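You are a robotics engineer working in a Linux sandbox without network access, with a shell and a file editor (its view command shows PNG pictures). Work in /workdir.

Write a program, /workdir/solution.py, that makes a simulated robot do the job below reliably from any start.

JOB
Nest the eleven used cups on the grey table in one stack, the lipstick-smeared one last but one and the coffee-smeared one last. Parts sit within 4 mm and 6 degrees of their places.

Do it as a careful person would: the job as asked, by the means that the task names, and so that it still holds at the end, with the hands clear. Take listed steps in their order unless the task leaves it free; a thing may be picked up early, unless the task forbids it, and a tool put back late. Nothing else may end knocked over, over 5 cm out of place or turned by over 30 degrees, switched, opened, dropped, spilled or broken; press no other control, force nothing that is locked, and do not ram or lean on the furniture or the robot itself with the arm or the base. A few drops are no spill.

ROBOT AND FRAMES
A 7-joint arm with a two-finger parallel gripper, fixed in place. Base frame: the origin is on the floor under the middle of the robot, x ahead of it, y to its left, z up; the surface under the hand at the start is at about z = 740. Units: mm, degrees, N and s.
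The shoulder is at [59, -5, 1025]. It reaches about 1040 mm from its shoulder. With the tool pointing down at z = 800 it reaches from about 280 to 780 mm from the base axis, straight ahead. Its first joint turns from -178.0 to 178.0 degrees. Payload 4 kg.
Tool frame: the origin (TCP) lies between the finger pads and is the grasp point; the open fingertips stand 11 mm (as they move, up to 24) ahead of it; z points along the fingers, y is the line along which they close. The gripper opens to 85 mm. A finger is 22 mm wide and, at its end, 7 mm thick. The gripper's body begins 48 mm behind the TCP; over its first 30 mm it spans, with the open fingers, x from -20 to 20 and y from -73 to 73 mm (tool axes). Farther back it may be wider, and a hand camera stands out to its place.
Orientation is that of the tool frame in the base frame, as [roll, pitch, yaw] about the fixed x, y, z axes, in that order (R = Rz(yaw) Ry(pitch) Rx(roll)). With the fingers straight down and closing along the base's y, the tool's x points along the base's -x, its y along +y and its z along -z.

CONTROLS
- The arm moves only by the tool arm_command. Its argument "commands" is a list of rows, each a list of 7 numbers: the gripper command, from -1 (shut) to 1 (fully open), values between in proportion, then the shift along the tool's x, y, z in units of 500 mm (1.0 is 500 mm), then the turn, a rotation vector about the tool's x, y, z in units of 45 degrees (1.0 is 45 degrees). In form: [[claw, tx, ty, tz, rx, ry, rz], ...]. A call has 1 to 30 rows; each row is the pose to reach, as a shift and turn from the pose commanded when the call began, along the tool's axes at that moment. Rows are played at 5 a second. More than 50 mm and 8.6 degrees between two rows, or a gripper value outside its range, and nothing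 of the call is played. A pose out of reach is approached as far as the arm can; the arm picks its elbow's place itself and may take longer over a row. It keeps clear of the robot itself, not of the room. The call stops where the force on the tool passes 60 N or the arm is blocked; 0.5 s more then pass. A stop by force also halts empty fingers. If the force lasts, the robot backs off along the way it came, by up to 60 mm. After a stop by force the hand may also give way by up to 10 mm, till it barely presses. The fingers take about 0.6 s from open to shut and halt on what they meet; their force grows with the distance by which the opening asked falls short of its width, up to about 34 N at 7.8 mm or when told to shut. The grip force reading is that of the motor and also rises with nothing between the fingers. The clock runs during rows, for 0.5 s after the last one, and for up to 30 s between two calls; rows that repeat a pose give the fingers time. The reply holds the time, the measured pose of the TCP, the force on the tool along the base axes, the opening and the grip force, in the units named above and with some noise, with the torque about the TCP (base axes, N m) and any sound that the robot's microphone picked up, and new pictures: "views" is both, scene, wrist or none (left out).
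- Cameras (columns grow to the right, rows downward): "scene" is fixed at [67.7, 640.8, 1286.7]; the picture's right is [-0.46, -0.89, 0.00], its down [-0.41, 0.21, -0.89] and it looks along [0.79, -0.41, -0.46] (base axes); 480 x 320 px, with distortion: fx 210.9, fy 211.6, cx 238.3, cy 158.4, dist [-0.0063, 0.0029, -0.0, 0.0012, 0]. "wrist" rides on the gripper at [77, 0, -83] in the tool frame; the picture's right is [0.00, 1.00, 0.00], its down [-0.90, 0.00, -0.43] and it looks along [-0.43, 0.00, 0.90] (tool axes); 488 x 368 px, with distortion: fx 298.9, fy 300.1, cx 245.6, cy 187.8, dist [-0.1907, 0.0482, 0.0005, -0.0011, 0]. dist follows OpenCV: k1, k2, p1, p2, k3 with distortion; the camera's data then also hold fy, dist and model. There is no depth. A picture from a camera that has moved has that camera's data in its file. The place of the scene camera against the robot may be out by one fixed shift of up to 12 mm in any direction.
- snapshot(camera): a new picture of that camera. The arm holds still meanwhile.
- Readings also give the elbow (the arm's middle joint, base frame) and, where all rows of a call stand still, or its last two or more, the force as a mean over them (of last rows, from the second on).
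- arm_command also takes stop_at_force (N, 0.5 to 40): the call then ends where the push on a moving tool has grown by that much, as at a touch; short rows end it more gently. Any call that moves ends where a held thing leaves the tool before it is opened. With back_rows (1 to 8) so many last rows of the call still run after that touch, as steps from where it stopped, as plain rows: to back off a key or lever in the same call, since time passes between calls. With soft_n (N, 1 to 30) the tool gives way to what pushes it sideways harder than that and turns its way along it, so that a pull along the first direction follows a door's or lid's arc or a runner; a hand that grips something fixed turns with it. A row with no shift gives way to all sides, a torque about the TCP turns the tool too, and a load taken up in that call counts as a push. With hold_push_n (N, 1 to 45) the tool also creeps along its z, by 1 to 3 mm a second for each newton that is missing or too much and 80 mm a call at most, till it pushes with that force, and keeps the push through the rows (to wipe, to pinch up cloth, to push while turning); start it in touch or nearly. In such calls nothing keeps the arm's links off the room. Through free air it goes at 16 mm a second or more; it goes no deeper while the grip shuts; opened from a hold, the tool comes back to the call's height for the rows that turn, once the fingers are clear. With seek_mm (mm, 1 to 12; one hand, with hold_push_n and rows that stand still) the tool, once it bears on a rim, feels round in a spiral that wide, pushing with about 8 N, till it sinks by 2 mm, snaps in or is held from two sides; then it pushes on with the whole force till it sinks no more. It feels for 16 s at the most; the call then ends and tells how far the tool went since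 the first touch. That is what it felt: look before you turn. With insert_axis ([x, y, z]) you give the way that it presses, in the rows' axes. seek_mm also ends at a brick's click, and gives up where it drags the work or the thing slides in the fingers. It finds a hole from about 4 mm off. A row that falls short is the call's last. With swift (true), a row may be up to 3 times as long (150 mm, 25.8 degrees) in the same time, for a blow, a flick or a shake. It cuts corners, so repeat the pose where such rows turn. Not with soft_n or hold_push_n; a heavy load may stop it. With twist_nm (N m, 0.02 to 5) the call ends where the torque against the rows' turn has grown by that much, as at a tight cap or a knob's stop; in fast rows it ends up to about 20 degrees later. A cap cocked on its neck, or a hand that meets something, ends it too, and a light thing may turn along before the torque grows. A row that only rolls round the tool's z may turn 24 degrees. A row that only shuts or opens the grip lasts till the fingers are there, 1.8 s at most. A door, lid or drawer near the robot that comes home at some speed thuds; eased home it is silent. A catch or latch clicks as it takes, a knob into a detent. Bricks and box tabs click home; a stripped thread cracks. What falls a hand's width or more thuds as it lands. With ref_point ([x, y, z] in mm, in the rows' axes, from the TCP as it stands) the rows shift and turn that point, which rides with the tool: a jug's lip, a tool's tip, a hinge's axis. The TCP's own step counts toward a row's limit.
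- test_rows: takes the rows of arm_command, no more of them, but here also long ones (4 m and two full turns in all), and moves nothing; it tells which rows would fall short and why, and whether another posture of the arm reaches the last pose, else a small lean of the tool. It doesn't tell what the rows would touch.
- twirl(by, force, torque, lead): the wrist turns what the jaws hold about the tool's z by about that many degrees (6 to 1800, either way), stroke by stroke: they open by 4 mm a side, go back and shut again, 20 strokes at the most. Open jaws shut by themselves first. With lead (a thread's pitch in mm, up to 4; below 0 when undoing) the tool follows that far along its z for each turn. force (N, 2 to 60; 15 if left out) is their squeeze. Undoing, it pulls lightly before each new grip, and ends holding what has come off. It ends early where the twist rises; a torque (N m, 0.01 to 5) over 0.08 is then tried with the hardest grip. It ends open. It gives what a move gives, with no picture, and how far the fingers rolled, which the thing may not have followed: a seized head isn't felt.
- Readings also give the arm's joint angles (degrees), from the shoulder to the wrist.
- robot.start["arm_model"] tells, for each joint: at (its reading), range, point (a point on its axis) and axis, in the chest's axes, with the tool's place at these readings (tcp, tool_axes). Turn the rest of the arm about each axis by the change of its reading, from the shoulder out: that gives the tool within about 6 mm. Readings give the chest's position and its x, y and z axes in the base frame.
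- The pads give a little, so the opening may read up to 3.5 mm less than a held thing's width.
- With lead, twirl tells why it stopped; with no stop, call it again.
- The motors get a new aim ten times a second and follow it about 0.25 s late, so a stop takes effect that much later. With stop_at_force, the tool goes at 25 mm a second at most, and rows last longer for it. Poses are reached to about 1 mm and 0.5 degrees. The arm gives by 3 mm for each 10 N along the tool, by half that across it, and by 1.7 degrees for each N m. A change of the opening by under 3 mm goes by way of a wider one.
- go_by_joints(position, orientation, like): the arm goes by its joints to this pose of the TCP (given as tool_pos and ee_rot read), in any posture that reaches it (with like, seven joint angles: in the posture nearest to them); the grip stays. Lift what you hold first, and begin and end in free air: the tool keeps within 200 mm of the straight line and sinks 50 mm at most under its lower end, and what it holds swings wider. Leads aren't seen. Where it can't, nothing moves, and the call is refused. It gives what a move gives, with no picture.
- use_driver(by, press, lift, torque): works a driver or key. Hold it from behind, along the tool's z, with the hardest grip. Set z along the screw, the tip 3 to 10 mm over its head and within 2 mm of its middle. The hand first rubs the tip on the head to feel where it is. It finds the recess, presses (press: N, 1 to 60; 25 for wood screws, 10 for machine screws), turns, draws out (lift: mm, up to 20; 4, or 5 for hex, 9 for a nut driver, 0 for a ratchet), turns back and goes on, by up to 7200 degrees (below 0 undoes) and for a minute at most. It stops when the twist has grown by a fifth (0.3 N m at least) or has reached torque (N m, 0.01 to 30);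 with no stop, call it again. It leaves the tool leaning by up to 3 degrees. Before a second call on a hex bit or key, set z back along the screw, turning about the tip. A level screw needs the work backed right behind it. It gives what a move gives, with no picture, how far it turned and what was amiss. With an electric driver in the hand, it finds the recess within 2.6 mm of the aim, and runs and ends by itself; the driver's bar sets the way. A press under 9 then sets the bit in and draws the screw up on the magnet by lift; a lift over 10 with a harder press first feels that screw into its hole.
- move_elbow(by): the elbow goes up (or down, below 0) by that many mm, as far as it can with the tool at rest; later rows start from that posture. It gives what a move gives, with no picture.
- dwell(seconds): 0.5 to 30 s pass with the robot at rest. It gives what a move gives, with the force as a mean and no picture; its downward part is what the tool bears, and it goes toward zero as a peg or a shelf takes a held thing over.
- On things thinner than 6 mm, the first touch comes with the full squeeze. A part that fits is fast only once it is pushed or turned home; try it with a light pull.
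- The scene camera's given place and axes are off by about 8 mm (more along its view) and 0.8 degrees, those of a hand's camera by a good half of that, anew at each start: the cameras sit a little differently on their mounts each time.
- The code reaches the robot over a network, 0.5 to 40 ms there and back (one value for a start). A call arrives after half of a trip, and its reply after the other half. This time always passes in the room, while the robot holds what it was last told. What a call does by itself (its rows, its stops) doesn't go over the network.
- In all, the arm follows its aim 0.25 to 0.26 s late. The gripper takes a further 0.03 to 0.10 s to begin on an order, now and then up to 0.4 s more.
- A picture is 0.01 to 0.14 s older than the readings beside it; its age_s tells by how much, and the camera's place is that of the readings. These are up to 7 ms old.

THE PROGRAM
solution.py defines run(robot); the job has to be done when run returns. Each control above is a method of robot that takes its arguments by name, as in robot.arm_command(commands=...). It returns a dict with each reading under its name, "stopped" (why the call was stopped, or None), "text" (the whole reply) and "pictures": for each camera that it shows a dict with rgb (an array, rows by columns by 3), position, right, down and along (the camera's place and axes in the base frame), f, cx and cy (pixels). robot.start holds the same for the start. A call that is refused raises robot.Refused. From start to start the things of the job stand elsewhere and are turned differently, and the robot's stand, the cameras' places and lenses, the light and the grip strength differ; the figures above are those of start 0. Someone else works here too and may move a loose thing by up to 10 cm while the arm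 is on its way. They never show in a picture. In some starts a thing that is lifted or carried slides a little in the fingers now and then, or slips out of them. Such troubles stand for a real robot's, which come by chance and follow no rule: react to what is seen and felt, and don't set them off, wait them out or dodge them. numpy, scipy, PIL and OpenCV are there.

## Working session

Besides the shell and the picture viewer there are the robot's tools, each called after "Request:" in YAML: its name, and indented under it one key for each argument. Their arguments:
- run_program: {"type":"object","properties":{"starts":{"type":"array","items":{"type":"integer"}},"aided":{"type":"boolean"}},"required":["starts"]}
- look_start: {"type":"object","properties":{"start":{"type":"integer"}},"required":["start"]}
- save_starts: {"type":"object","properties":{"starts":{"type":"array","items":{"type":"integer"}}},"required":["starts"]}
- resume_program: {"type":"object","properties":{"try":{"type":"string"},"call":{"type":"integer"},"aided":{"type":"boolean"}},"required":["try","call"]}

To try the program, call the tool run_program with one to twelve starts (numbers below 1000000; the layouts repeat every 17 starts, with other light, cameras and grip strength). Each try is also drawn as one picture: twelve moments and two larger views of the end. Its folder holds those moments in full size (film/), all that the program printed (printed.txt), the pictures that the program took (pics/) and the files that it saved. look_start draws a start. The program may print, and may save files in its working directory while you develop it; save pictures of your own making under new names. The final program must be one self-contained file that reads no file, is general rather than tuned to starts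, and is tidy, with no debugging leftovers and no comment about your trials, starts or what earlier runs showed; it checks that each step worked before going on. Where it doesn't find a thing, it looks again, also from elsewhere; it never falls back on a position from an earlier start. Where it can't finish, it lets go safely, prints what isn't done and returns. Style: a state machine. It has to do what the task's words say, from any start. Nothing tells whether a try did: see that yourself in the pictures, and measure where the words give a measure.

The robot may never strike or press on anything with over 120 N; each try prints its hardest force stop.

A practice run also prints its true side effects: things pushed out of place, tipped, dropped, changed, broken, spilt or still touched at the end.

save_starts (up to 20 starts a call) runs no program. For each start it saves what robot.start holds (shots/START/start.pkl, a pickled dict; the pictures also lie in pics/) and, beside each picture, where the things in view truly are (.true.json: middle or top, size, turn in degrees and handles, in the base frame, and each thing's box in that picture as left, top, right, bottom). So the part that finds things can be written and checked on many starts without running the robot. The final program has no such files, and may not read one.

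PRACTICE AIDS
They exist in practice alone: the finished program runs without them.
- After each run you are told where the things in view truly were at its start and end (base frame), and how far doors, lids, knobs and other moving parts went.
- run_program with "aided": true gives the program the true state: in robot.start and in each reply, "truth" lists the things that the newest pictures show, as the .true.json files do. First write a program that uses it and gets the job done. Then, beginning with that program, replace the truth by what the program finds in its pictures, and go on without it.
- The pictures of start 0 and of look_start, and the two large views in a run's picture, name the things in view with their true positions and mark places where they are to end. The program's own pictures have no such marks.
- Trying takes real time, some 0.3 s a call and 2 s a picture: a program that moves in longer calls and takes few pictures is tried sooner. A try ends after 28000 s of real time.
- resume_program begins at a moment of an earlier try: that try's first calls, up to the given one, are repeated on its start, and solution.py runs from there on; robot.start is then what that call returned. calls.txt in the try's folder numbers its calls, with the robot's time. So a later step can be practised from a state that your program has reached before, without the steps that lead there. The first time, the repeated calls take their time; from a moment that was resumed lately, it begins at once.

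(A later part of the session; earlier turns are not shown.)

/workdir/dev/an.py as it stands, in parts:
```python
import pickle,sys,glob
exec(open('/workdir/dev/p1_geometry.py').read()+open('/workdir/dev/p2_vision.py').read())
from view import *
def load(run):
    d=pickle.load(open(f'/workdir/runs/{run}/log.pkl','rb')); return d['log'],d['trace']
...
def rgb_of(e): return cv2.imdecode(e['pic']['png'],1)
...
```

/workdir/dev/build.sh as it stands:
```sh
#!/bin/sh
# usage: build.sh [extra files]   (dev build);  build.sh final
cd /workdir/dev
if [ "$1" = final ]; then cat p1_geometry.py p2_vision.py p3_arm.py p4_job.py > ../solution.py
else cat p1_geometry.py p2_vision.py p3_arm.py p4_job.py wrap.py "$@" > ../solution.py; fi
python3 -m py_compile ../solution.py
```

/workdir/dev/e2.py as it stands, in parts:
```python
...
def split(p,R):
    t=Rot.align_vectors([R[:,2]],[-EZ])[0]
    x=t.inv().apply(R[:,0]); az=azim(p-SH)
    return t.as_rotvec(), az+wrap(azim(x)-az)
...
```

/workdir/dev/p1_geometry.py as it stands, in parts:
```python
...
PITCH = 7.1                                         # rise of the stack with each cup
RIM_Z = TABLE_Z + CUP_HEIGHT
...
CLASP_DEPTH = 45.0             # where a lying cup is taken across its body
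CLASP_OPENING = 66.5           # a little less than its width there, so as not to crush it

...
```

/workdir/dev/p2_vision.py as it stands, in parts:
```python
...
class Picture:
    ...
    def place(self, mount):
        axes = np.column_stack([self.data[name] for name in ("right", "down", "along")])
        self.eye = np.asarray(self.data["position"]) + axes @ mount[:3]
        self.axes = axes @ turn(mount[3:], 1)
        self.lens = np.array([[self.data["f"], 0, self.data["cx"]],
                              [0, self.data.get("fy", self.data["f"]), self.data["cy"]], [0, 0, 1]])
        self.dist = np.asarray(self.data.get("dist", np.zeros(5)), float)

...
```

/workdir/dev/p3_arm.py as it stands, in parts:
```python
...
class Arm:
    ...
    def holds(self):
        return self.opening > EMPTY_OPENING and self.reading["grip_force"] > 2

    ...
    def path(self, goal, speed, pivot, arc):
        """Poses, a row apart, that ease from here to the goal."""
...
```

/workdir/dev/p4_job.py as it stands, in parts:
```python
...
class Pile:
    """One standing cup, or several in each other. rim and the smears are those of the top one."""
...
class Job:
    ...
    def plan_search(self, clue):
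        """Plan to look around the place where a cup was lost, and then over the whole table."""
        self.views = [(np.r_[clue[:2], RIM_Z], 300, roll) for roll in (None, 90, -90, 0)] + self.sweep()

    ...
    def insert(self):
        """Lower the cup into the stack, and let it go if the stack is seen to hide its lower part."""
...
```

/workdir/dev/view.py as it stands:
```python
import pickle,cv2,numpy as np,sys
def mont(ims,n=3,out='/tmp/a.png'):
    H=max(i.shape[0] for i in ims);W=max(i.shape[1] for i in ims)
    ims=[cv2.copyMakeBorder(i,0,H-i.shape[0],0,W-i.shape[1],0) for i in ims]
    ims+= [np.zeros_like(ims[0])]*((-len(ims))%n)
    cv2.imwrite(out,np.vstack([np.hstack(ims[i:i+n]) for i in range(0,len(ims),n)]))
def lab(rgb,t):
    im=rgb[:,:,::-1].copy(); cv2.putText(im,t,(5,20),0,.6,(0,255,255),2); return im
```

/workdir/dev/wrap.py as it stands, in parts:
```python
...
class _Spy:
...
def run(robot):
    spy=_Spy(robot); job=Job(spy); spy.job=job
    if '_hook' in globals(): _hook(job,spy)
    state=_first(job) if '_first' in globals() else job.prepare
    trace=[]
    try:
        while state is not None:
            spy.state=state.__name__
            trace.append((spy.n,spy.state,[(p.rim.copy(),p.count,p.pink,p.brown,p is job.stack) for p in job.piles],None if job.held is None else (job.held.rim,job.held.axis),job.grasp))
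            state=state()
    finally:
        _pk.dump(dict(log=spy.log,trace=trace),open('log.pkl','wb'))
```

Request:
run_program:
  starts: [32,33,34,52,56,57]
  aided: true

```text
start 32: the program ran to its end; ended at 575 s after 289 calls; force stops 0; side effects: none; picture: runs/012_start32/film.png
truly, at the start (base frame, mm): white-banded paper cup middle [335.0, 365.0, 794.0], turned 48.0 degrees; white-banded paper cup middle [319.0, 234.0, 794.0], turned 90.0 degrees; white-banded paper cup middle [664.0, -14.0, 794.0], turned 147.0 degrees; white-banded paper cup middle [407.0, 146.0, 794.0], turned 180.0 degrees; white-banded paper cup middle [396.0, 459.0, 794.0], turned -140.0 degrees; white-banded paper cup middle [496.0, 57.0, 794.0], turned -90.0 degrees; white-banded paper cup middle [606.0, 93.0, 794.0], turned -43.0 degrees; white-banded paper cup middle [231.0, 322.0, 794.0], turned 0.0 degrees; white-banded paper cup middle [513.0, 572.0, 794.0], turned 44.0 degrees; lipstick-smeared banded cup middle [520.0, 170.0, 794.0], turned -15.0 degrees; coffee-smeared banded cup middle [431.0, 259.0, 794.0], turned -15.0 degrees
truly, at the end (base frame, mm): white-banded paper cup middle [335.0, 365.0, 794.0], turned 48.0 degrees; white-banded paper cup middle [334.0, 366.0, 815.0], turned 94.0 degrees; white-banded paper cup middle [335.0, 366.0, 851.0], turned 147.0 degrees; white-banded paper cup middle [334.0, 366.0, 822.0], turned -179.0 degrees; white-banded paper cup middle [334.0, 366.0, 808.0], turned -158.0 degrees; white-banded paper cup middle [335.0, 366.0, 837.0], turned -89.0 degrees; white-banded paper cup middle [335.0, 366.0, 844.0], turned -43.0 degrees; white-banded paper cup middle [334.0, 365.0, 801.0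], turned -7.0 degrees; white-banded paper cup middle [335.0, 366.0, 829.0], turned 31.0 degrees; lipstick-smeared banded cup middle [575.0, 163.0, 794.0], turned -19.0 degrees; coffee-smeared banded cup middle [431.0, 259.0, 794.0], turned -15.0 degrees; square post middle [654.0, 180.0, 815.0], turned 135.0 degrees; square post middle [612.0, 216.0, 815.0], turned 135.0 degrees
HOOK pushes cup 9 at [520. 170. 848.] towards 348 roll -33 1
HOOK pushed
The fallen cup is not where it was.
Not done: 9 of the 11 cups are in the stack. 1 of the cups cannot be found on the table.

start 33: the program ran to its end; ended at 497 s after 253 calls; force stops 0; side effects: none; picture: runs/012_start33/film.png
truly, at the start (base frame, mm): white-banded paper cup middle [432.0, 331.0, 794.0], turned 46.0 degrees; white-banded paper cup middle [425.0, 199.0, 794.0], turned 90.0 degrees; white-banded paper cup middle [771.0, -50.0, 794.0], turned 136.0 degrees; white-banded paper cup middle [513.0, 110.0, 794.0], turned 180.0 degrees; white-banded paper cup middle [487.0, 425.0, 794.0], turned -140.0 degrees; white-banded paper cup middle [602.0, 22.0, 794.0], turned -90.0 degrees; white-banded paper cup middle [714.0, 47.0, 794.0], turned -45.0 degrees; white-banded paper cup middle [333.0, 290.0, 794.0], turned 4.0 degrees; white-banded paper cup middle [568.0, 508.0, 794.0], turned 27.0 degrees; lipstick-smeared banded cup middle [626.0, 135.0, 794.0], turned -15.0 degrees; coffee-smeared banded cup middle [537.0, 223.0, 794.0], turned -15.0 degrees; red dripper lid middle [581.0, 355.0, 757.0], turned 135.0 degrees
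truly, at the end (base frame, mm): white-banded paper cup middle [432.0, 332.0, 794.0], turned 45.0 degrees; white-banded paper cup middle [432.0, 332.0, 815.0], turned 98.0 degrees; white-banded paper cup middle [432.0, 332.0, 851.0], turned 135.0 degrees; white-banded paper cup middle [432.0, 332.0, 829.0], turned 179.0 degrees; white-banded paper cup middle [432.0, 331.0, 808.0], turned -142.0 degrees; white-banded paper cup middle [432.0, 332.0, 837.0], turned -91.0 degrees; white-banded paper cup middle [432.0, 332.0, 844.0], turned -43.0 degrees; white-banded paper cup middle [432.0, 331.0, 801.0], turned 1.0 degrees; white-banded paper cup middle [432.0, 332.0, 822.0], turned 25.0 degrees; lipstick-smeared banded cup middle [683.0, 128.0, 793.0], turned -20.0 degrees; coffee-smeared banded cup middle [537.0, 223.0, 794.0], turned -15.0 degrees; square post middle [718.0, 180.0, 815.0], turned 135.0 degrees
HOOK pushes cup 9 at [626. 135. 848.] towards 349 roll -25 11
HOOK pushed
The fallen cup is not where it was.
The fallen cup is not where it was.
Not done: 9 of the 11 cups are in the stack. 1 of the cups cannot be found on the table.

start 34: the program crashed; ended at 576 s after 289 calls; force stops 0; side effects: back cup9 broken; back cup9 is still touched; picture: runs/012_start34/film.png
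truly, at the start (base frame, mm): white-banded paper cup middle [432.0, 286.0, 794.0], turned 51.0 degrees; white-banded paper cup middle [395.0, 175.0, 794.0], turned -136.0 degrees; white-banded paper cup middle [758.0, -79.0, 794.0], turned 96.0 degrees; white-banded paper cup middle [513.0, 110.0, 794.0], turned 180.0 degrees; white-banded paper cup middle [476.0, 436.0, 794.0], turned -139.0 degrees; white-banded paper cup middle [604.0, 19.0, 794.0], turned -87.0 degrees; white-banded paper cup middle [714.0, 54.0, 794.0], turned -41.0 degrees; white-banded paper cup middle [362.0, 385.0, 794.0], turned 36.0 degrees; white-banded paper cup middle [598.0, 541.0, 794.0], turned 148.0 degrees; lipstick-smeared banded cup middle [626.0, 135.0, 794.0], turned -15.0 degrees; coffee-smeared banded cup middle [537.0, 223.0, 794.0], turned -15.0 degrees
truly, at the end (base frame, mm): white-banded paper cup middle [433.0, 286.0, 794.0], turned 51.0 degrees; white-banded paper cup middle [433.0, 286.0, 801.0], turned -45.0 degrees; white-banded paper cup middle [432.0, 286.0, 851.0], turned 95.0 degrees; white-banded paper cup middle [433.0, 286.0, 822.0], turned 161.0 degrees; white-banded paper cup middle [433.0, 286.0, 815.0], turned -139.0 degrees; white-banded paper cup middle [432.0, 286.0, 837.0], turned -84.0 degrees; white-banded paper cup middle [432.0, 286.0, 844.0], turned -39.0 degrees; white-banded paper cup middle [433.0, 286.0, 808.0], turned 34.0 degrees; white-banded paper cup middle [432.0, 286.0, 829.0], turned 176.0 degrees; lipstick-smeared banded cup middle [516.0, -51.0, 1135.0], turned 75.0 degrees; coffee-smeared banded cup middle [537.0, 223.0, 794.0], turned -15.0 degrees
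HOOK pushes cup 9 at [626. 136. 848.] towards 290 roll -84 28
HOOK pushed
The fallen cup is not between the fingers.
The fallen cup is not between the fingers.
The fallen cup is not between the fingers.
The cup slipped out of the fingers.
Not done: 9 of the 11 cups are in the stack. 2 of the cups cannot be found on the table.
Traceback (most recent call last):
  File "solution.py", line 1239, in run
    _pk.dump(dict(log=spy.log,trace=trace),open('log.pkl','wb'))
    ~~~~~~~~^^^^^^^^^^^^^^^^^^^^^^^^^^^^^^^^^^^^^^^^^^^^^^^^^^^^
_pickle.PicklingError: Can't pickle <class '<run_path>.Pose'>: import of module '<run_path>' failed

start 52: the program ran to its end; ended at 419 s after 221 calls; force stops 0; side effects: none; picture: runs/012_start52/film.png
truly, at the start (base frame, mm): white-banded paper cup middle [97.0, 438.0, 794.0], turned 90.0 degrees; white-banded paper cup middle [160.0, 341.0, 794.0], turned 135.0 degrees; white-banded paper cup middle [576.0, 328.0, 794.0], turned -170.0 degrees; white-banded paper cup middle [285.0, 341.0, 794.0], turned -135.0 degrees; white-banded paper cup middle [16.0, 545.0, 794.0], turned 167.0 degrees; white-banded paper cup middle [410.0, 341.0, 794.0], turned -45.0 degrees; white-banded paper cup middle [472.0, 438.0, 794.0], turned 0.0 degrees; white-banded paper cup middle [35.0, 341.0, 794.0], turned 45.0 degrees; white-banded paper cup middle [39.0, 676.0, 794.0], turned 88.0 degrees; lipstick-smeared banded cup middle [347.0, 438.0, 794.0], turned 30.0 degrees; coffee-smeared banded cup middle [222.0, 438.0, 794.0], turned 30.0 degrees; red dripper lid middle [160.0, 562.0, 757.0], turned -180.0 degrees; menu sign middle [288.0, 535.0, 776.0], turned -180.0 degrees; teal dripper lid middle [160.0, 676.0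, 757.0], turned -180.0 degrees; coffee glass middle [270.0, 625.0, 781.0], turned -180.0 degrees; square post middle [380.0, 535.0, 815.0], turned -180.0 degrees
truly, at the end (base frame, mm): white-banded paper cup middle [97.0, 438.0, 794.0], turned 91.0 degrees; white-banded paper cup middle [97.0, 438.0, 808.0], turned -178.0 degrees; white-banded paper cup middle [576.0, 328.0, 794.0], turned -170.0 degrees; white-banded paper cup middle [96.0, 437.0, 822.0], turned -132.0 degrees; white-banded paper cup middle [97.0, 437.0, 815.0], turned -164.0 degrees; white-banded paper cup middle [96.0, 437.0, 837.0], turned -42.0 degrees; white-banded paper cup middle [430.0, 471.0, 795.0], turned 13.0 degrees; white-banded paper cup middle [97.0, 438.0, 801.0], turned 65.0 degrees; white-banded paper cup middle [96.0, 437.0, 830.0], turned 80.0 degrees; lipstick-smeared banded cup middle [345.0, 438.0, 794.0], turned 33.0 degrees; coffee-smeared banded cup middle [222.0, 438.0, 794.0], turned 30.0 degrees; square post middle [435.0, 535.0, 815.0], turned -180.0 degrees; square post middle [380.0, 535.0, 815.0], turned -180.0 degrees
The cup is not where it was.
HOOK pushes cup 7 at [471. 439. 848.] towards 144 roll 97 41
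HOOK pushed
Not done: 7 of the 11 cups are in the stack. 1 of the cups cannot be found on the table.

start 56: the program crashed; ended at 585 s after 292 calls; force stops 0; side effects: back cup5 broken; back cup5 is still touched; picture: runs/012_start56/film.png
truly, at the start (base frame, mm): white-banded paper cup middle [448.0, 16.0, 794.0], turned -5.0 degrees; white-banded paper cup middle [341.0, -60.0, 794.0], turned 45.0 degrees; white-banded paper cup middle [332.0, -452.0, 794.0], turned 79.0 degrees; white-banded paper cup middle [341.0, -185.0, 794.0], turned 135.0 degrees; white-banded paper cup middle [550.0, 65.0, 794.0], turned -180.0 degrees; white-banded paper cup middle [318.0, -305.0, 794.0], turned -92.0 degrees; white-banded paper cup middle [438.0, -372.0, 794.0], turned -90.0 degrees; white-banded paper cup middle [341.0, 65.0, 794.0], turned -45.0 degrees; white-banded paper cup middle [680.0, 55.0, 794.0], turned -168.0 degrees; lipstick-smeared banded cup middle [433.0, -246.0, 794.0], turned -73.0 degrees; coffee-smeared banded cup middle [444.0, -101.0, 794.0], turned -81.0 degrees; square post middle [535.0, -335.0, 815.0], turned 90.0 degrees; square post middle [535.0, -280.0, 815.0], turned 90.0 degrees; parts holder middle [535.0, -245.0, 752.0], turned 90.0 degrees; menu sign middle [535.0, -188.0, 776.0], turned 90.0 degrees
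truly, at the end (base frame, mm): white-banded paper cup middle [452.0, 16.0, 794.0], turned -2.0 degrees; white-banded paper cup middle [452.0, 16.0, 815.0], turned 52.0 degrees; white-banded paper cup middle [452.0, 16.0, 844.0], turned 85.0 degrees; white-banded paper cup middle [452.0, 16.0, 822.0], turned 137.0 degrees; white-banded paper cup middle [452.0, 16.0, 801.0], turned 179.0 degrees; white-banded paper cup middle [374.0, -334.0, 1127.0], turned 91.0 degrees; white-banded paper cup middle [452.0, 16.0, 837.0], turned -48.0 degrees; white-banded paper cup middle [452.0, 16.0, 808.0], turned -42.0 degrees; white-banded paper cup middle [452.0, 16.0, 830.0], turned -177.0 degrees; lipstick-smeared banded cup middle [433.0, -246.0, 794.0], turned -73.0 degrees; coffee-smeared banded cup middle [444.0, -101.0, 794.0], turned -81.0 degrees; square post middle [535.0, -335.0, 815.0], turned 90.0 degrees; square post middle [535.0, -280.0, 815.0], turned 90.0 degrees; menu sign middle [535.0, -188.0, 776.0], turned 90.0 degrees; parts holder middle [535.0, -245.0, 752.0], turned 90.0 degrees
HOOK pushes cup 6 at [ 318. -304.  848.] towards 101 roll 151 17
HOOK pushed
The cup is not where it was.
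The fallen cup is not between the fingers.
The fallen cup is not between the fingers.
The fallen cup is not between the fingers.
The fallen cup is not between the fingers.
The cup slipped out of the fingers.
Not done: 8 of the 11 cups are in the stack. 1 of the cups cannot be found on the table.
Traceback (most recent call last):
  File "solution.py", line 1239, in run
    _pk.dump(dict(log=spy.log,trace=trace),open('log.pkl','wb'))
    ~~~~~~~~^^^^^^^^^^^^^^^^^^^^^^^^^^^^^^^^^^^^^^^^^^^^^^^^^^^^
_pickle.PicklingError: Can't pickle <class '<run_path>.Pose'>: import of module '<run_path>' failed

start 57: the program crashed; ended at 862 s after 407 calls; force stops 0; side effects: none; picture: runs/012_start57/film.png
truly, at the start (base frame, mm): white-banded paper cup middle [450.0, -39.0, 794.0], turned 2.0 degrees; white-banded paper cup middle [341.0, -110.0, 794.0], turned 45.0 degrees; white-banded paper cup middle [334.0, -501.0, 794.0], turned 95.0 degrees; white-banded paper cup middle [341.0, -235.0, 794.0], turned 135.0 degrees; white-banded paper cup middle [558.0, 29.0, 794.0], turned 178.0 degrees; white-banded paper cup middle [339.0, -369.0, 794.0], turned -135.0 degrees; white-banded paper cup middle [438.0, -422.0, 794.0], turned -90.0 degrees; white-banded paper cup middle [341.0, 15.0, 794.0], turned -45.0 degrees; white-banded paper cup middle [694.0, 22.0, 794.0], turned 14.0 degrees; lipstick-smeared banded cup middle [438.0, -297.0, 794.0], turned -60.0 degrees; coffee-smeared banded cup middle [440.0, -167.0, 794.0], turned -67.0 degrees; square post middle [535.0, -385.0, 815.0], turned 90.0 degrees; square post middle [535.0, -330.0, 815.0], turned 90.0 degrees; menu sign middle [535.0, -238.0, 776.0], turned 90.0 degrees; parts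 holder middle [535.0, -295.0, 752.0], turned 90.0 degrees
truly, at the end (base frame, mm): white-banded paper cup middle [451.0, -39.0, 794.0], turned 2.0 degrees; white-banded paper cup middle [451.0, -39.0, 815.0], turned 46.0 degrees; white-banded paper cup middle [451.0, -39.0, 851.0], turned 94.0 degrees; white-banded paper cup middle [451.0, -39.0, 822.0], turned 136.0 degrees; white-banded paper cup middle [451.0, -39.0, 808.0], turned 158.0 degrees; white-banded paper cup middle [451.0, -39.0, 837.0], turned -135.0 degrees; white-banded paper cup middle [451.0, -39.0, 844.0], turned -90.0 degrees; white-banded paper cup middle [451.0, -39.0, 801.0], turned -33.0 degrees; white-banded paper cup middle [451.0, -39.0, 829.0], turned -3.0 degrees; lipstick-smeared banded cup middle [389.0, -233.0, 774.0], turned -97.0 degrees; coffee-smeared banded cup middle [440.0, -168.0, 794.0], turned -70.0 degrees; red dripper lid middle [562.0, -110.0, 757.0], turned 90.0 degrees; teal dripper lid middle [676.0, -110.0, 757.0], turned 90.0 degrees; menu sign middle [535.0, -238.0, 776.0], turned 90.0 degrees
HOOK pushes cup 9 at [ 438. -297.  848.] towards 126 roll 164 16
HOOK pushed
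The fallen cup is not between the fingers.
The fallen cup is not between the fingers.
The fallen cup is not between the fingers.
The fallen cup is not between the fingers.
The fallen cup is not between the fingers.
The fallen cup is not between the fingers.
The fallen cup is not between the fingers.
The fallen cup is not between the fingers.
The fallen cup is not between the fingers.
The fallen cup is not between the fingers.
The fallen cup is not between the fingers.
The fallen cup is not between the fingers.
Not done: 9 of the 11 cups are in the stack. The fallen cup is not between the fingers.
Traceback (most recent call last):
  File "solution.py", line 1239, in run
    _pk.dump(dict(log=spy.log,trace=trace),open('log.pkl','wb'))
    ~~~~~~~~^^^^^^^^^^^^^^^^^^^^^^^^^^^^^^^^^^^^^^^^^^^^^^^^^^^^
_pickle.PicklingError: Can't pickle <class '<run_path>.Pose'>: import of module '<run_path>' failed
```

```bash
cd /workdir/dev; sed -i 's/job.held.axis),job.grasp))/job.held.axis),job.grasp if isinstance(job.grasp,tuple) else (0,0,0,0)))/' wrap.py; python3 - <<'E'
from an import *
ims=[]
for run in('012_start32','012_start33','012_start52'):
    log,tr=load(run); k=0
    for e in log:
        if e['state'] in('search','reach_for_fallen') and 'pic' in e:
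            tl=[(t['centre'],t['tilt']) for t in (e['truth'] or []) if t['tilt']>3]
            if tl and k<4 and not (run=='012_start52' and e['n']<120): k+=1; ims.append(lab(rgb_of(e),f"{run[4:]} {e['n']} {e['state']}")); print(run,e['n'],e['state'],tl)
mont(ims,4)
E
ls ../runs/012_start57/pics | tail -30 | head -20; tail -5 ../runs/012_start57/calls.txt
```

```text
012_start32 176 search [([575.0, 163.0, 794.0], 54), ([654.0, 180.0, 815.0], 4)]
012_start32 178 search [([575.0, 163.0, 794.0], 54), ([654.0, 180.0, 815.0], 4)]
012_start32 181 search [([575.0, 163.0, 794.0], 54), ([654.0, 180.0, 815.0], 4)]
012_start32 183 search [([575.0, 163.0, 794.0], 54), ([654.0, 180.0, 815.0], 4)]
012_start33 174 search [([683.0, 128.0, 793.0], 56), ([763.0, 147.0, 815.0], 8)]
012_start33 176 reach_for_fallen [([683.0, 128.0, 793.0], 56), ([763.0, 147.0, 815.0], 8)]
012_start33 178 search [([683.0, 128.0, 793.0], 56), ([763.0, 147.0, 815.0], 8)]
012_start33 180 reach_for_fallen [([683.0, 128.0, 793.0], 56), ([763.0, 147.0, 815.0], 8)]
012_start52 153 search [([430.0, 471.0, 795.0], 51)]
012_start52 155 search [([430.0, 471.0, 795.0], 51)]
012_start52 158 search [([430.0, 471.0, 795.0], 51)]
012_start52 160 search [([430.0, 471.0, 795.0], 51)]
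401_wrist.json
401_wrist.png
403_wrist.json
403_wrist.png
405_wrist.json
405_wrist.png
409_wrist.json
409_wrist.png
411_wrist.json
411_wrist.png
420_wrist.json
420_wrist.png
422_wrist.json
422_wrist.png
424_wrist.json
424_wrist.png
428_wrist.json
428_wrist.png
430_wrist.json
430_wrist.png
403 846.0 s arm_command
404 849.8 s arm_command
405 851.1 s arm_command
406 860.2 s go_by_joints
407 861.6 s arm_command
```

View /tmp/a.png

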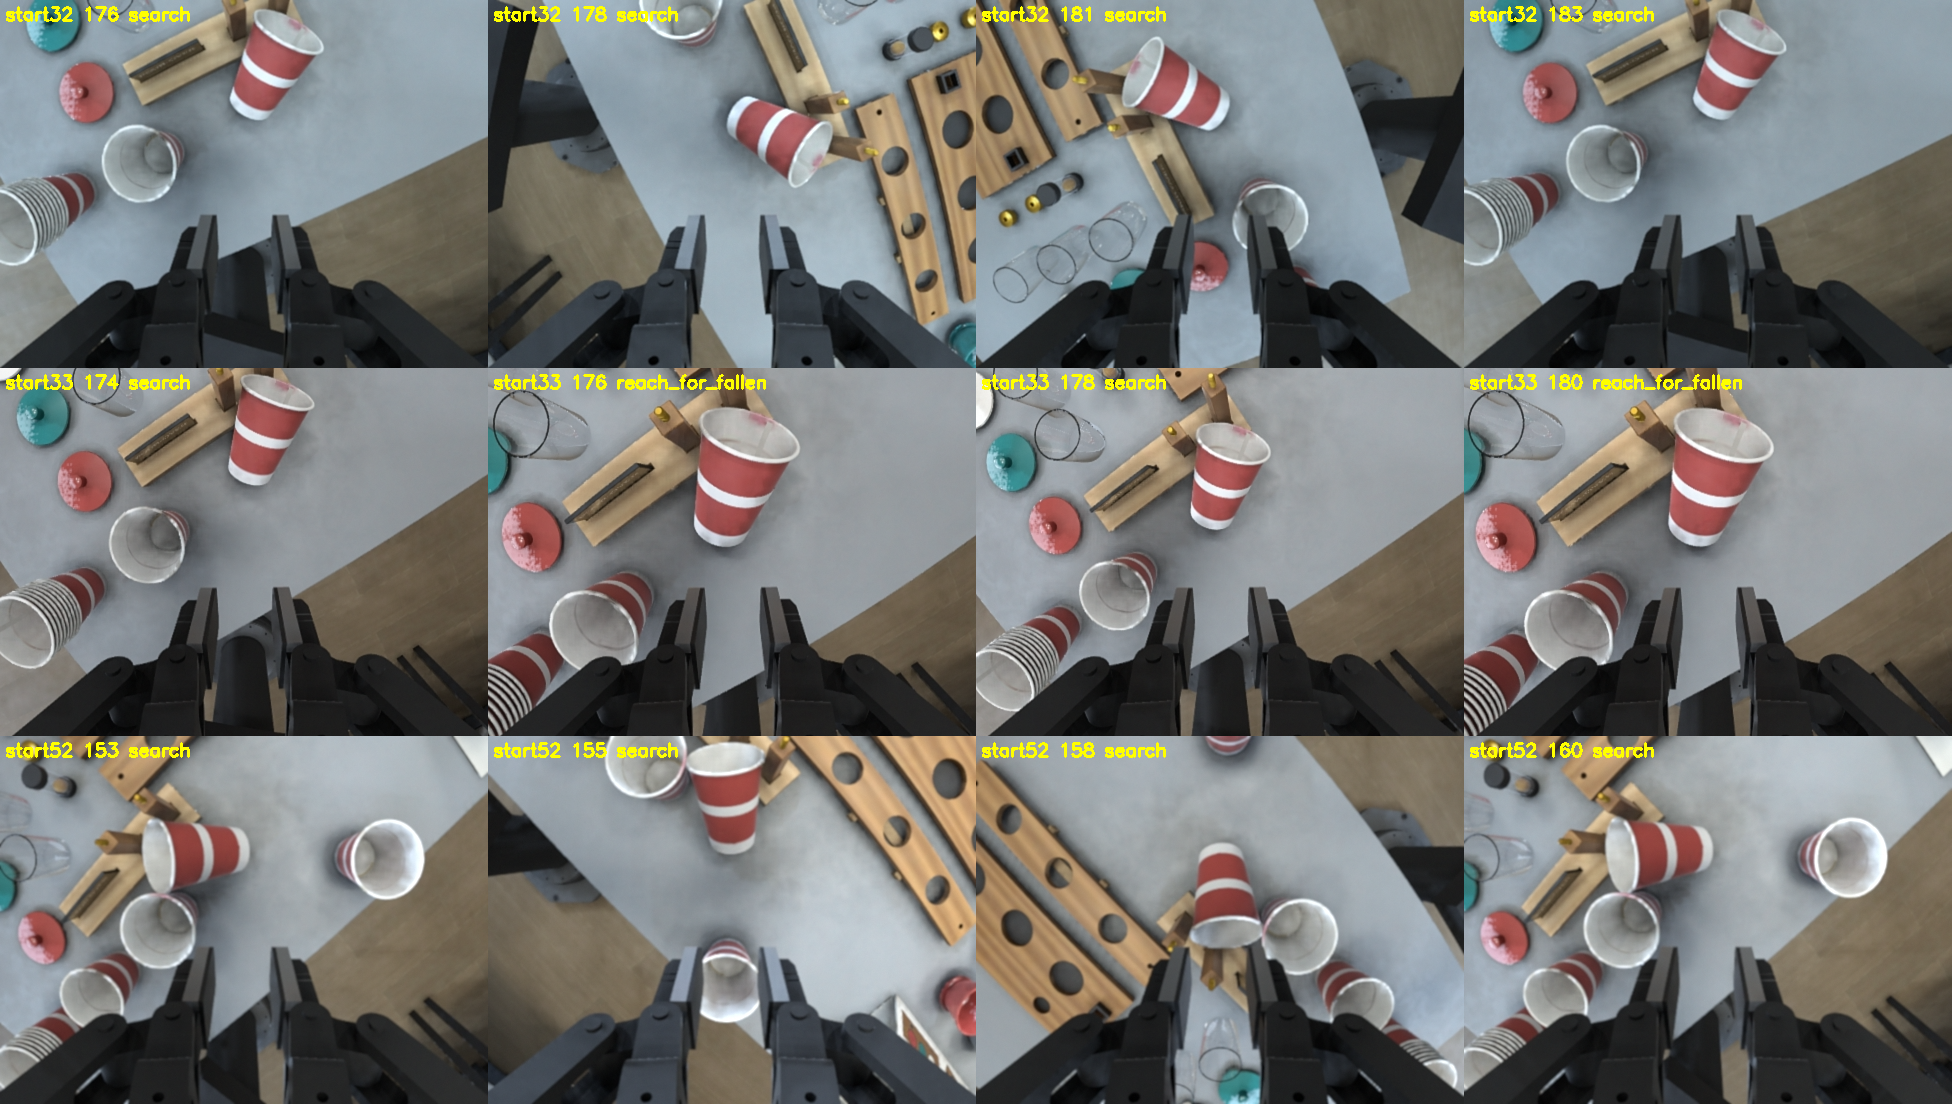

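```bash
cd /workdir/dev; python3 - <<'E'
import cv2,glob,json
from view import *
ims=[]
for run,lo,n in(('012_start34',170,6),('012_start56',190,3),('012_start57',175,3)):
    fs=sorted(glob.glob(f'../runs/{run}/pics/*_wrist.png'))
    L=[(f,json.load(open(f[:-4]+'.json'))) for f in fs]
    sel=[(f,j) for f,j in L if j['position'][2]<885 and int(f.split('/')[-1][:3])>lo]
    print(run,[(f.split('/')[-1][:3],np.round(j['position'])) for f,j in sel][:8])
    if run=='012_start34':
        k=[f for f,j in L].index(sel[-1][0]); sel=sel[-4:]+L[k+1:k+3]
    for f,j in sel[:n]:
        im=cv2.imread(f); cv2.putText(im,run[4:]+' '+f.split('/')[-1][:3],(5,20),0,.6,(0,255,255),2); ims.append(im)
mont(ims,4)
E
```

```text
012_start34 [('212', array([693., -30., 848.])), ('223', array([695., -29., 847.])), ('234', array([696., -26., 847.])), ('245', array([698., -26., 846.]))]
012_start56 [('213', array([ 310., -126.,  846.])), ('224', array([ 308., -126.,  846.])), ('235', array([ 306., -128.,  847.])), ('246', array([ 312., -126.,  846.])), ('257', array([ 314., -128.,  846.]))]
012_start57 []
```

View /tmp/a.png

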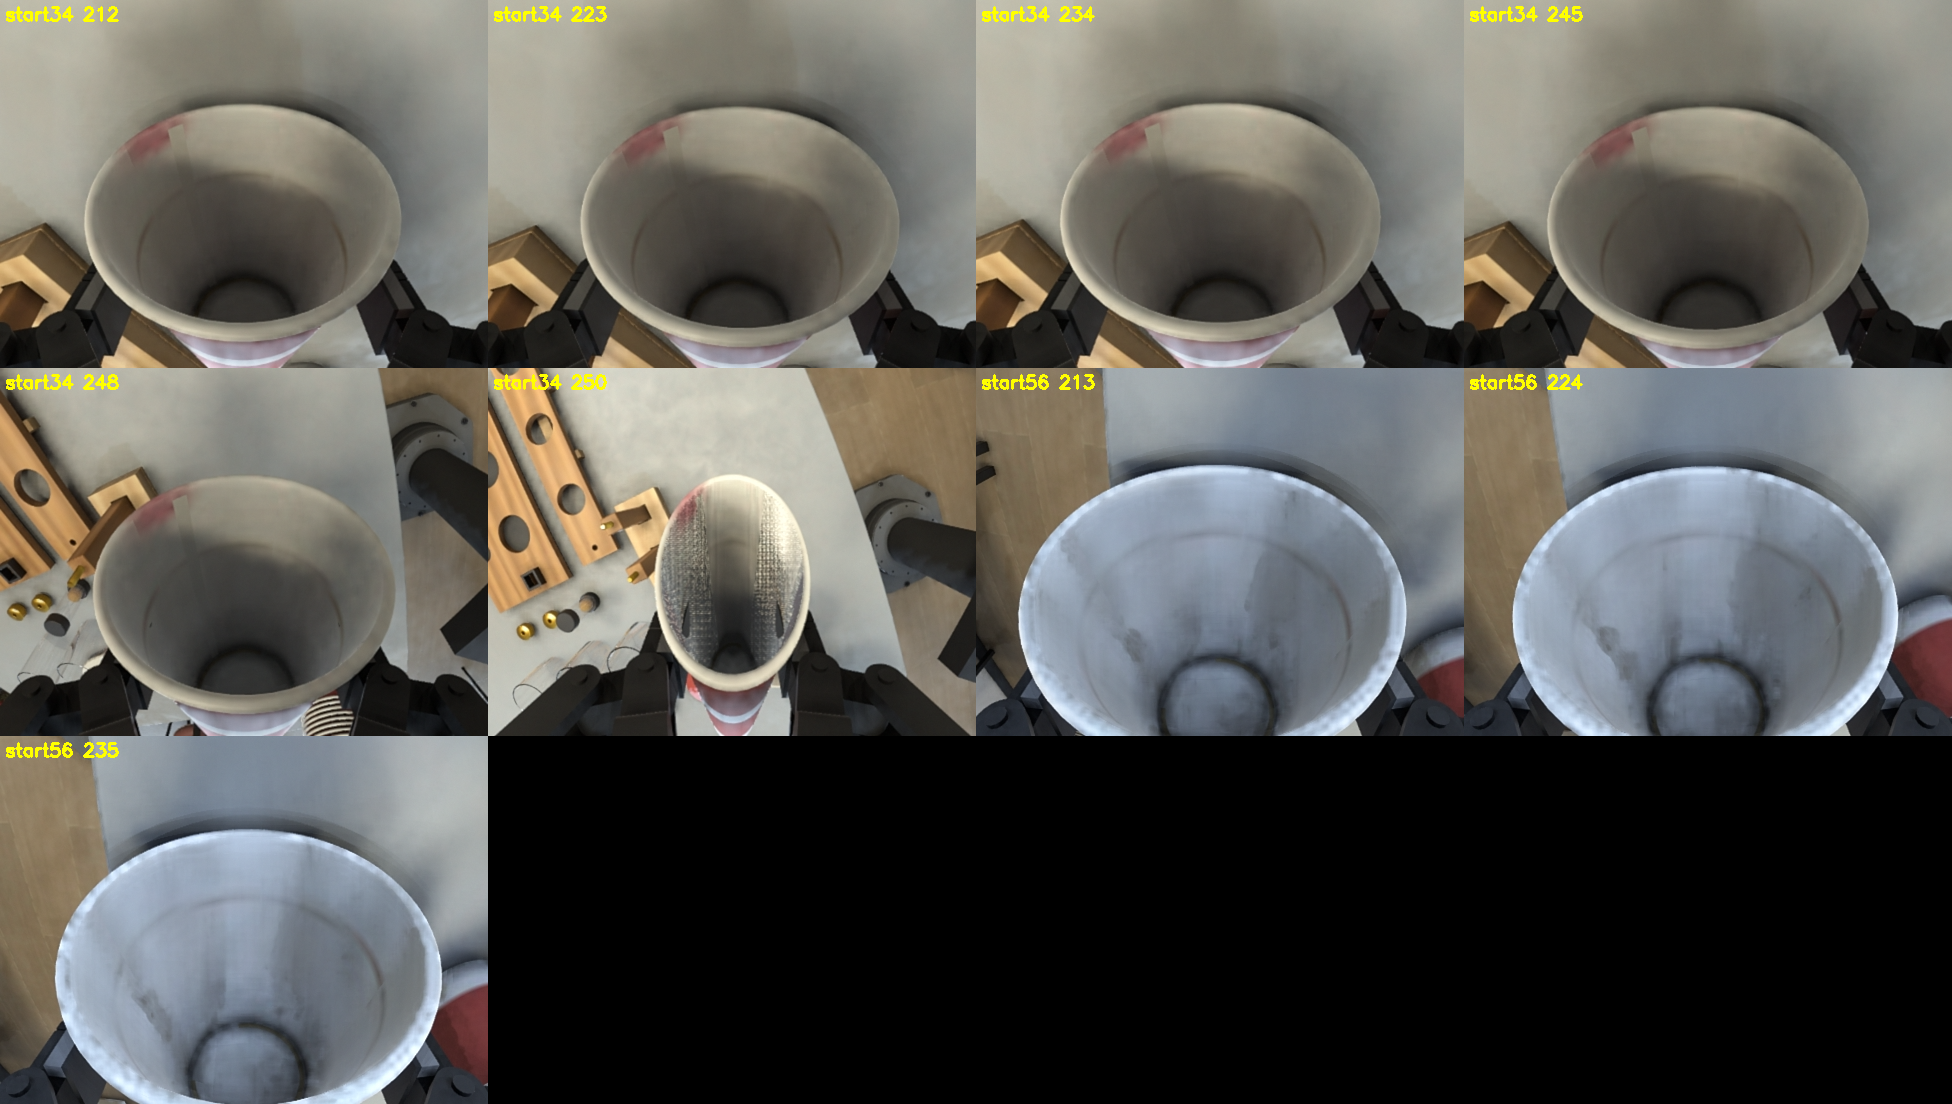

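```bash
cd /workdir/dev; sed -n 198,216p ../runs/012_start34/calls.txt; ls ../runs/012_start34/pics/ | grep png | sed -n '78,100p' | tr '\n' ' '; tail -3 ../runs/012_start34/calls.txt;  ls ../runs/012_start34/pics/ | tail -2; sed -n 172,200p ../runs/012_start57/calls.txt;  ls ../runs/012_start57/pics/ | grep png | sed -n '72,90p' | tr '\n' ' '
```

```text
198 361.1 s arm_command
199 368.9 s arm_command
200 368.9 s snapshot
201 369.9 s arm_command
202 370.8 s arm_command
203 374.1 s arm_command
204 376.3 s arm_command
205 376.3 s snapshot
206 378.9 s arm_command
207 378.9 s snapshot
208 380.9 s arm_command
209 388.7 s arm_command
210 388.7 s snapshot
211 389.6 s arm_command
212 393.1 s arm_command
213 393.2 s snapshot
214 395.3 s arm_command
215 395.3 s snapshot
216 401.4 s arm_command
250_wrist.png 254_wrist.png 257_wrist.png 259_wrist.png 261_wrist.png 264_wrist.png 266_wrist.png 268_wrist.png 271_wrist.png 276_wrist.png 278_wrist.png 280_wrist.png 282_wrist.png 284_wrist.png 288_wrist.png 290_wrist.png 292_wrist.png 295_wrist.png 297_wrist.png 299_wrist.png 302_wrist.png 304_wrist.png 307_wrist.png 287 562.8 s snapshot
288 575.0 s go_by_joints
289 576.4 s arm_command
328_wrist.json
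328_wrist.png
172 308.4 s arm_command
173 311.2 s arm_command
174 314.5 s arm_command
175 316.8 s arm_command
176 317.8 s arm_command
177 319.7 s arm_command
178 319.8 s snapshot
179 325.0 s arm_command
180 325.0 s snapshot
181 327.8 s arm_command
182 327.9 s snapshot
183 330.3 s arm_command
184 333.5 s go_by_joints
185 336.4 s arm_command
186 341.6 s arm_command
187 342.4 s arm_command
188 345.1 s arm_command
189 347.4 s arm_command
190 351.0 s go_by_joints
191 352.9 s arm_command
192 353.0 s snapshot
193 356.0 s arm_command
194 356.0 s snapshot
195 358.3 s arm_command
196 358.3 s snapshot
197 364.8 s arm_command
198 366.3 s arm_command
199 366.3 s snapshot
200 369.0 s arm_command
230_wrist.png 234_wrist.png 236_wrist.png 246_wrist.png 248_wrist.png 250_wrist.png 254_wrist.png 256_wrist.png 266_wrist.png 268_wrist.png 270_wrist.png 273_wrist.png 276_wrist.png 286_wrist.png 288_wrist.png 290_wrist.png 293_wrist.png 295_wrist.png 305_wrist.png 
```

```bash
cd /workdir/dev; cat > ../solution.py <<'E'
import numpy as np, cv2
def run(robot):
    print(robot.start['tool_pos'], robot.start['opening'])
    for o in (74,70,66.5,63,60,56,60,64,70,85):
        r=robot.arm_command(commands=[[2*o/85-1,0,0,0,0,0,0]])
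        r2=robot.dwell(seconds=0.5)
        print(o,r['opening'],r['grip_force'],r2['opening'],r2['grip_force'],r2['force'])
        if o in(63,56,85): robot.snapshot(camera='wrist')
    robot.arm_command(commands=[[1,0,0,-0.05*i,0,0,0] for i in range(1,6)])
E
```

```text
(no output)
```

Request:
resume_program:
  try: "012_start34"
  call: 200
  aided: true

```text
start 34: the program ran to its end; ended at 391 s after 24 calls; force stops 0; side effects: back cup9 broken; picture: runs/013_start34/film.png
truly, at the start (base frame, mm): white-banded paper cup middle [432.0, 286.0, 794.0], turned 51.0 degrees; white-banded paper cup middle [395.0, 175.0, 794.0], turned -136.0 degrees; white-banded paper cup middle [758.0, -79.0, 794.0], turned 96.0 degrees; white-banded paper cup middle [513.0, 110.0, 794.0], turned 180.0 degrees; white-banded paper cup middle [476.0, 436.0, 794.0], turned -139.0 degrees; white-banded paper cup middle [604.0, 19.0, 794.0], turned -87.0 degrees; white-banded paper cup middle [714.0, 54.0, 794.0], turned -41.0 degrees; white-banded paper cup middle [362.0, 385.0, 794.0], turned 36.0 degrees; white-banded paper cup middle [598.0, 541.0, 794.0], turned 148.0 degrees; lipstick-smeared banded cup middle [626.0, 135.0, 794.0], turned -15.0 degrees; coffee-smeared banded cup middle [537.0, 223.0, 794.0], turned -15.0 degrees
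truly, at the end (base frame, mm): white-banded paper cup middle [433.0, 286.0, 794.0], turned 51.0 degrees; white-banded paper cup middle [433.0, 286.0, 801.0], turned -47.0 degrees; white-banded paper cup middle [433.0, 286.0, 851.0], turned 98.0 degrees; white-banded paper cup middle [433.0, 286.0, 822.0], turned 161.0 degrees; white-banded paper cup middle [433.0, 286.0, 815.0], turned -141.0 degrees; white-banded paper cup middle [433.0, 286.0, 837.0], turned -83.0 degrees; white-banded paper cup middle [433.0, 286.0, 844.0], turned -37.0 degrees; white-banded paper cup middle [433.0, 286.0, 808.0], turned 34.0 degrees; white-banded paper cup middle [433.0, 286.0, 829.0], turned 177.0 degrees; lipstick-smeared banded cup middle [657.0, 63.0, 774.0], turned 17.0 degrees; coffee-smeared banded cup middle [537.0, 223.0, 794.0], turned -15.0 degrees; square post middle [757.0, 141.0, 815.0], turned 135.0 degrees; square post middle [718.0, 180.0, 815.0], turned 135.0 degrees; parts holder middle [693.0, 205.0, 752.0], turned 135.0 degrees; menu sign middle [653.0, 245.0, 776.0], turned 135.0 degrees; dripper board middle [930.0, 81.0, 760.0], turned 135.0 degrees
[661.1, 56.6, 779.8] 85.0
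74 74.7 0.0 74.7 0.0 [-0.3, -0.2, -0.2]
70 70.4 0.0 70.4 0.1 [-0.5, 0.8, -0.2]
66.5 66.9 0.9 66.9 1.4 [0.4, -0.5, 1.5]
63 62.5 2.7 62.5 3.0 [-0.4, 0.7, 1.8]
60 60.5 3.6 60.5 3.6 [-0.6, 0.1, 3.2]
56 56.7 2.9 56.7 2.2 [-0.2, 0.0, 0.4]
60 60.9 1.2 60.9 0.6 [-1.5, 0.1, 0.3]
64 64.9 0.1 64.9 0.0 [-0.7, -0.4, -1.0]
70 70.7 0.0 70.7 0.1 [-0.3, 0.6, -0.4]
85 85.2 0.0 85.2 0.0 [0.1, -0.7, 0.6]
```

```bash
cd /workdir/dev; python3 - <<'E'
s=open('p1_geometry.py').read()
s=s.replace("CLASP_OPENING = 66.5           # a little less than its width there, so as not to crush it","CLASP_OPENING = 65.5           # a little less than its width there, so as not to crush it\nLEAST_GRIP = 0.5               # the grip force that such a light hold gives at the least")
open('p1_geometry.py','w').write(s)
s=open('p3_arm.py').read()
s=s.replace('self.reading["grip_force"] > 2','self.reading["grip_force"] > LEAST_GRIP')
open('p3_arm.py','w').write(s)
E
cat > mkresume.py <<'E'
# usage: mkresume.py  (generic resume hook: rebuilds the state from the aided truth; development only)
import pickle,sys,json
lay=int(sys.argv[1])%17; mount=sys.argv[2] if len(sys.argv)>2 else '[0,0,0,0,0,0]'; piles=sys.argv[3]; clue=sys.argv[4]
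s=pickle.load(open(f'/workdir/shots/{lay}/start.pkl','rb'))
open('h_res.py','w').write(f'''
_old_init=_Spy.__init__
def _init(s,r):
    _old_init(s,r); s.start=dict(r.start)
    s.start.setdefault('arm_model',dict(point={[list(map(float,p)) for p in s['arm_model']['point']]}))
    if 'scene' not in (s.start.get('pictures') or {{}}): s.start['pictures']=r.snapshot(camera='scene')['pictures']
_Spy.__init__=_init
def _first(job):
    job.arm.mount=np.array({mount},float); job.sightings=None; job.arm.grip=job.arm.opening
    job.sites=[np.r_[s,RIM_Z] for s in {sys.argv[5]}]
    for x,y,count in {piles}:
        job.piles.append(Pile(np.array([x,y,RIM_Z+PITCH*(count-1)]),count))
        if count>1: job.stack=job.piles[-1]
    job.plan_search(np.array({clue},float))
    return job.search
''')
E
python3 - <<'E'
import sys; sys.path.insert(0,'/workdir/dev')
import os; os.chdir('/workdir/dev')
from an import *
print(load('011_start40')[0][-1]['mount'])
E
python3 mkresume.py 57 "[0,0,-4,0,0,0]" "[(451,-39,9),(440,-168,1)]" "[389,-233,800]" "[(450,-39),(341,-110),(334,-501),(341,-235),(558,29),(339,-369),(438,-422),(341,15),(694,22),(438,-297),(440,-167)]"; ./build.sh h_res.py
```

```text
[-4.76326795 -3.89140719 -4.21241472 -0.34203808  0.40857962  0.05005467]
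```

Request:
resume_program:
  try: "012_start57"
  call: 180
  aided: true

```text
start 57: the program ran to its end; ended at 678 s after 166 calls; force stops 0; side effects: none; picture: runs/014_start57/film.png
truly, at the start (base frame, mm): white-banded paper cup middle [450.0, -39.0, 794.0], turned 2.0 degrees; white-banded paper cup middle [341.0, -110.0, 794.0], turned 45.0 degrees; white-banded paper cup middle [334.0, -501.0, 794.0], turned 95.0 degrees; white-banded paper cup middle [341.0, -235.0, 794.0], turned 135.0 degrees; white-banded paper cup middle [558.0, 29.0, 794.0], turned 178.0 degrees; white-banded paper cup middle [339.0, -369.0, 794.0], turned -135.0 degrees; white-banded paper cup middle [438.0, -422.0, 794.0], turned -90.0 degrees; white-banded paper cup middle [341.0, 15.0, 794.0], turned -45.0 degrees; white-banded paper cup middle [694.0, 22.0, 794.0], turned 14.0 degrees; lipstick-smeared banded cup middle [438.0, -297.0, 794.0], turned -60.0 degrees; coffee-smeared banded cup middle [440.0, -167.0, 794.0], turned -67.0 degrees; square post middle [535.0, -385.0, 815.0], turned 90.0 degrees; square post middle [535.0, -330.0, 815.0], turned 90.0 degrees; menu sign middle [535.0, -238.0, 776.0], turned 90.0 degrees; parts holder middle [535.0, -295.0, 752.0], turned 90.0 degrees
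truly, at the end (base frame, mm): white-banded paper cup middle [450.0, -39.0, 794.0], turned 1.0 degrees; white-banded paper cup middle [450.0, -39.0, 815.0], turned 47.0 degrees; white-banded paper cup middle [450.0, -40.0, 851.0], turned 92.0 degrees; white-banded paper cup middle [450.0, -39.0, 822.0], turned 136.0 degrees; white-banded paper cup middle [450.0, -39.0, 808.0], turned 156.0 degrees; white-banded paper cup middle [450.0, -39.0, 837.0], turned -134.0 degrees; white-banded paper cup middle [450.0, -40.0, 844.0], turned -89.0 degrees; white-banded paper cup middle [450.0, -39.0, 801.0], turned -35.0 degrees; white-banded paper cup middle [450.0, -39.0, 829.0], turned -14.0 degrees; lipstick-smeared banded cup middle [388.0, -233.0, 774.0], turned -97.0 degrees; coffee-smeared banded cup middle [450.0, -40.0, 858.0], turned -72.0 degrees; square post middle [535.0, -385.0, 815.0], turned 90.0 degrees; square post middle [535.0, -330.0, 815.0], turned 90.0 degrees
The cup is not where it was.
The fallen cup is not between the fingers.
The cup is not where it was.
The fallen cup is not between the fingers.
The cup is not where it was.
The fallen cup is not between the fingers.
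The fallen cup is not between the fingers.
The cup is not where it was.
The fallen cup is not between the fingers.
The fallen cup is not between the fingers.
The cup is not where it was.
The fallen cup is not between the fingers.
The cup is not where it was.
The cup slipped out of the fingers.
Not done: the cups are nested, but the smears are not seen on the last two.
```

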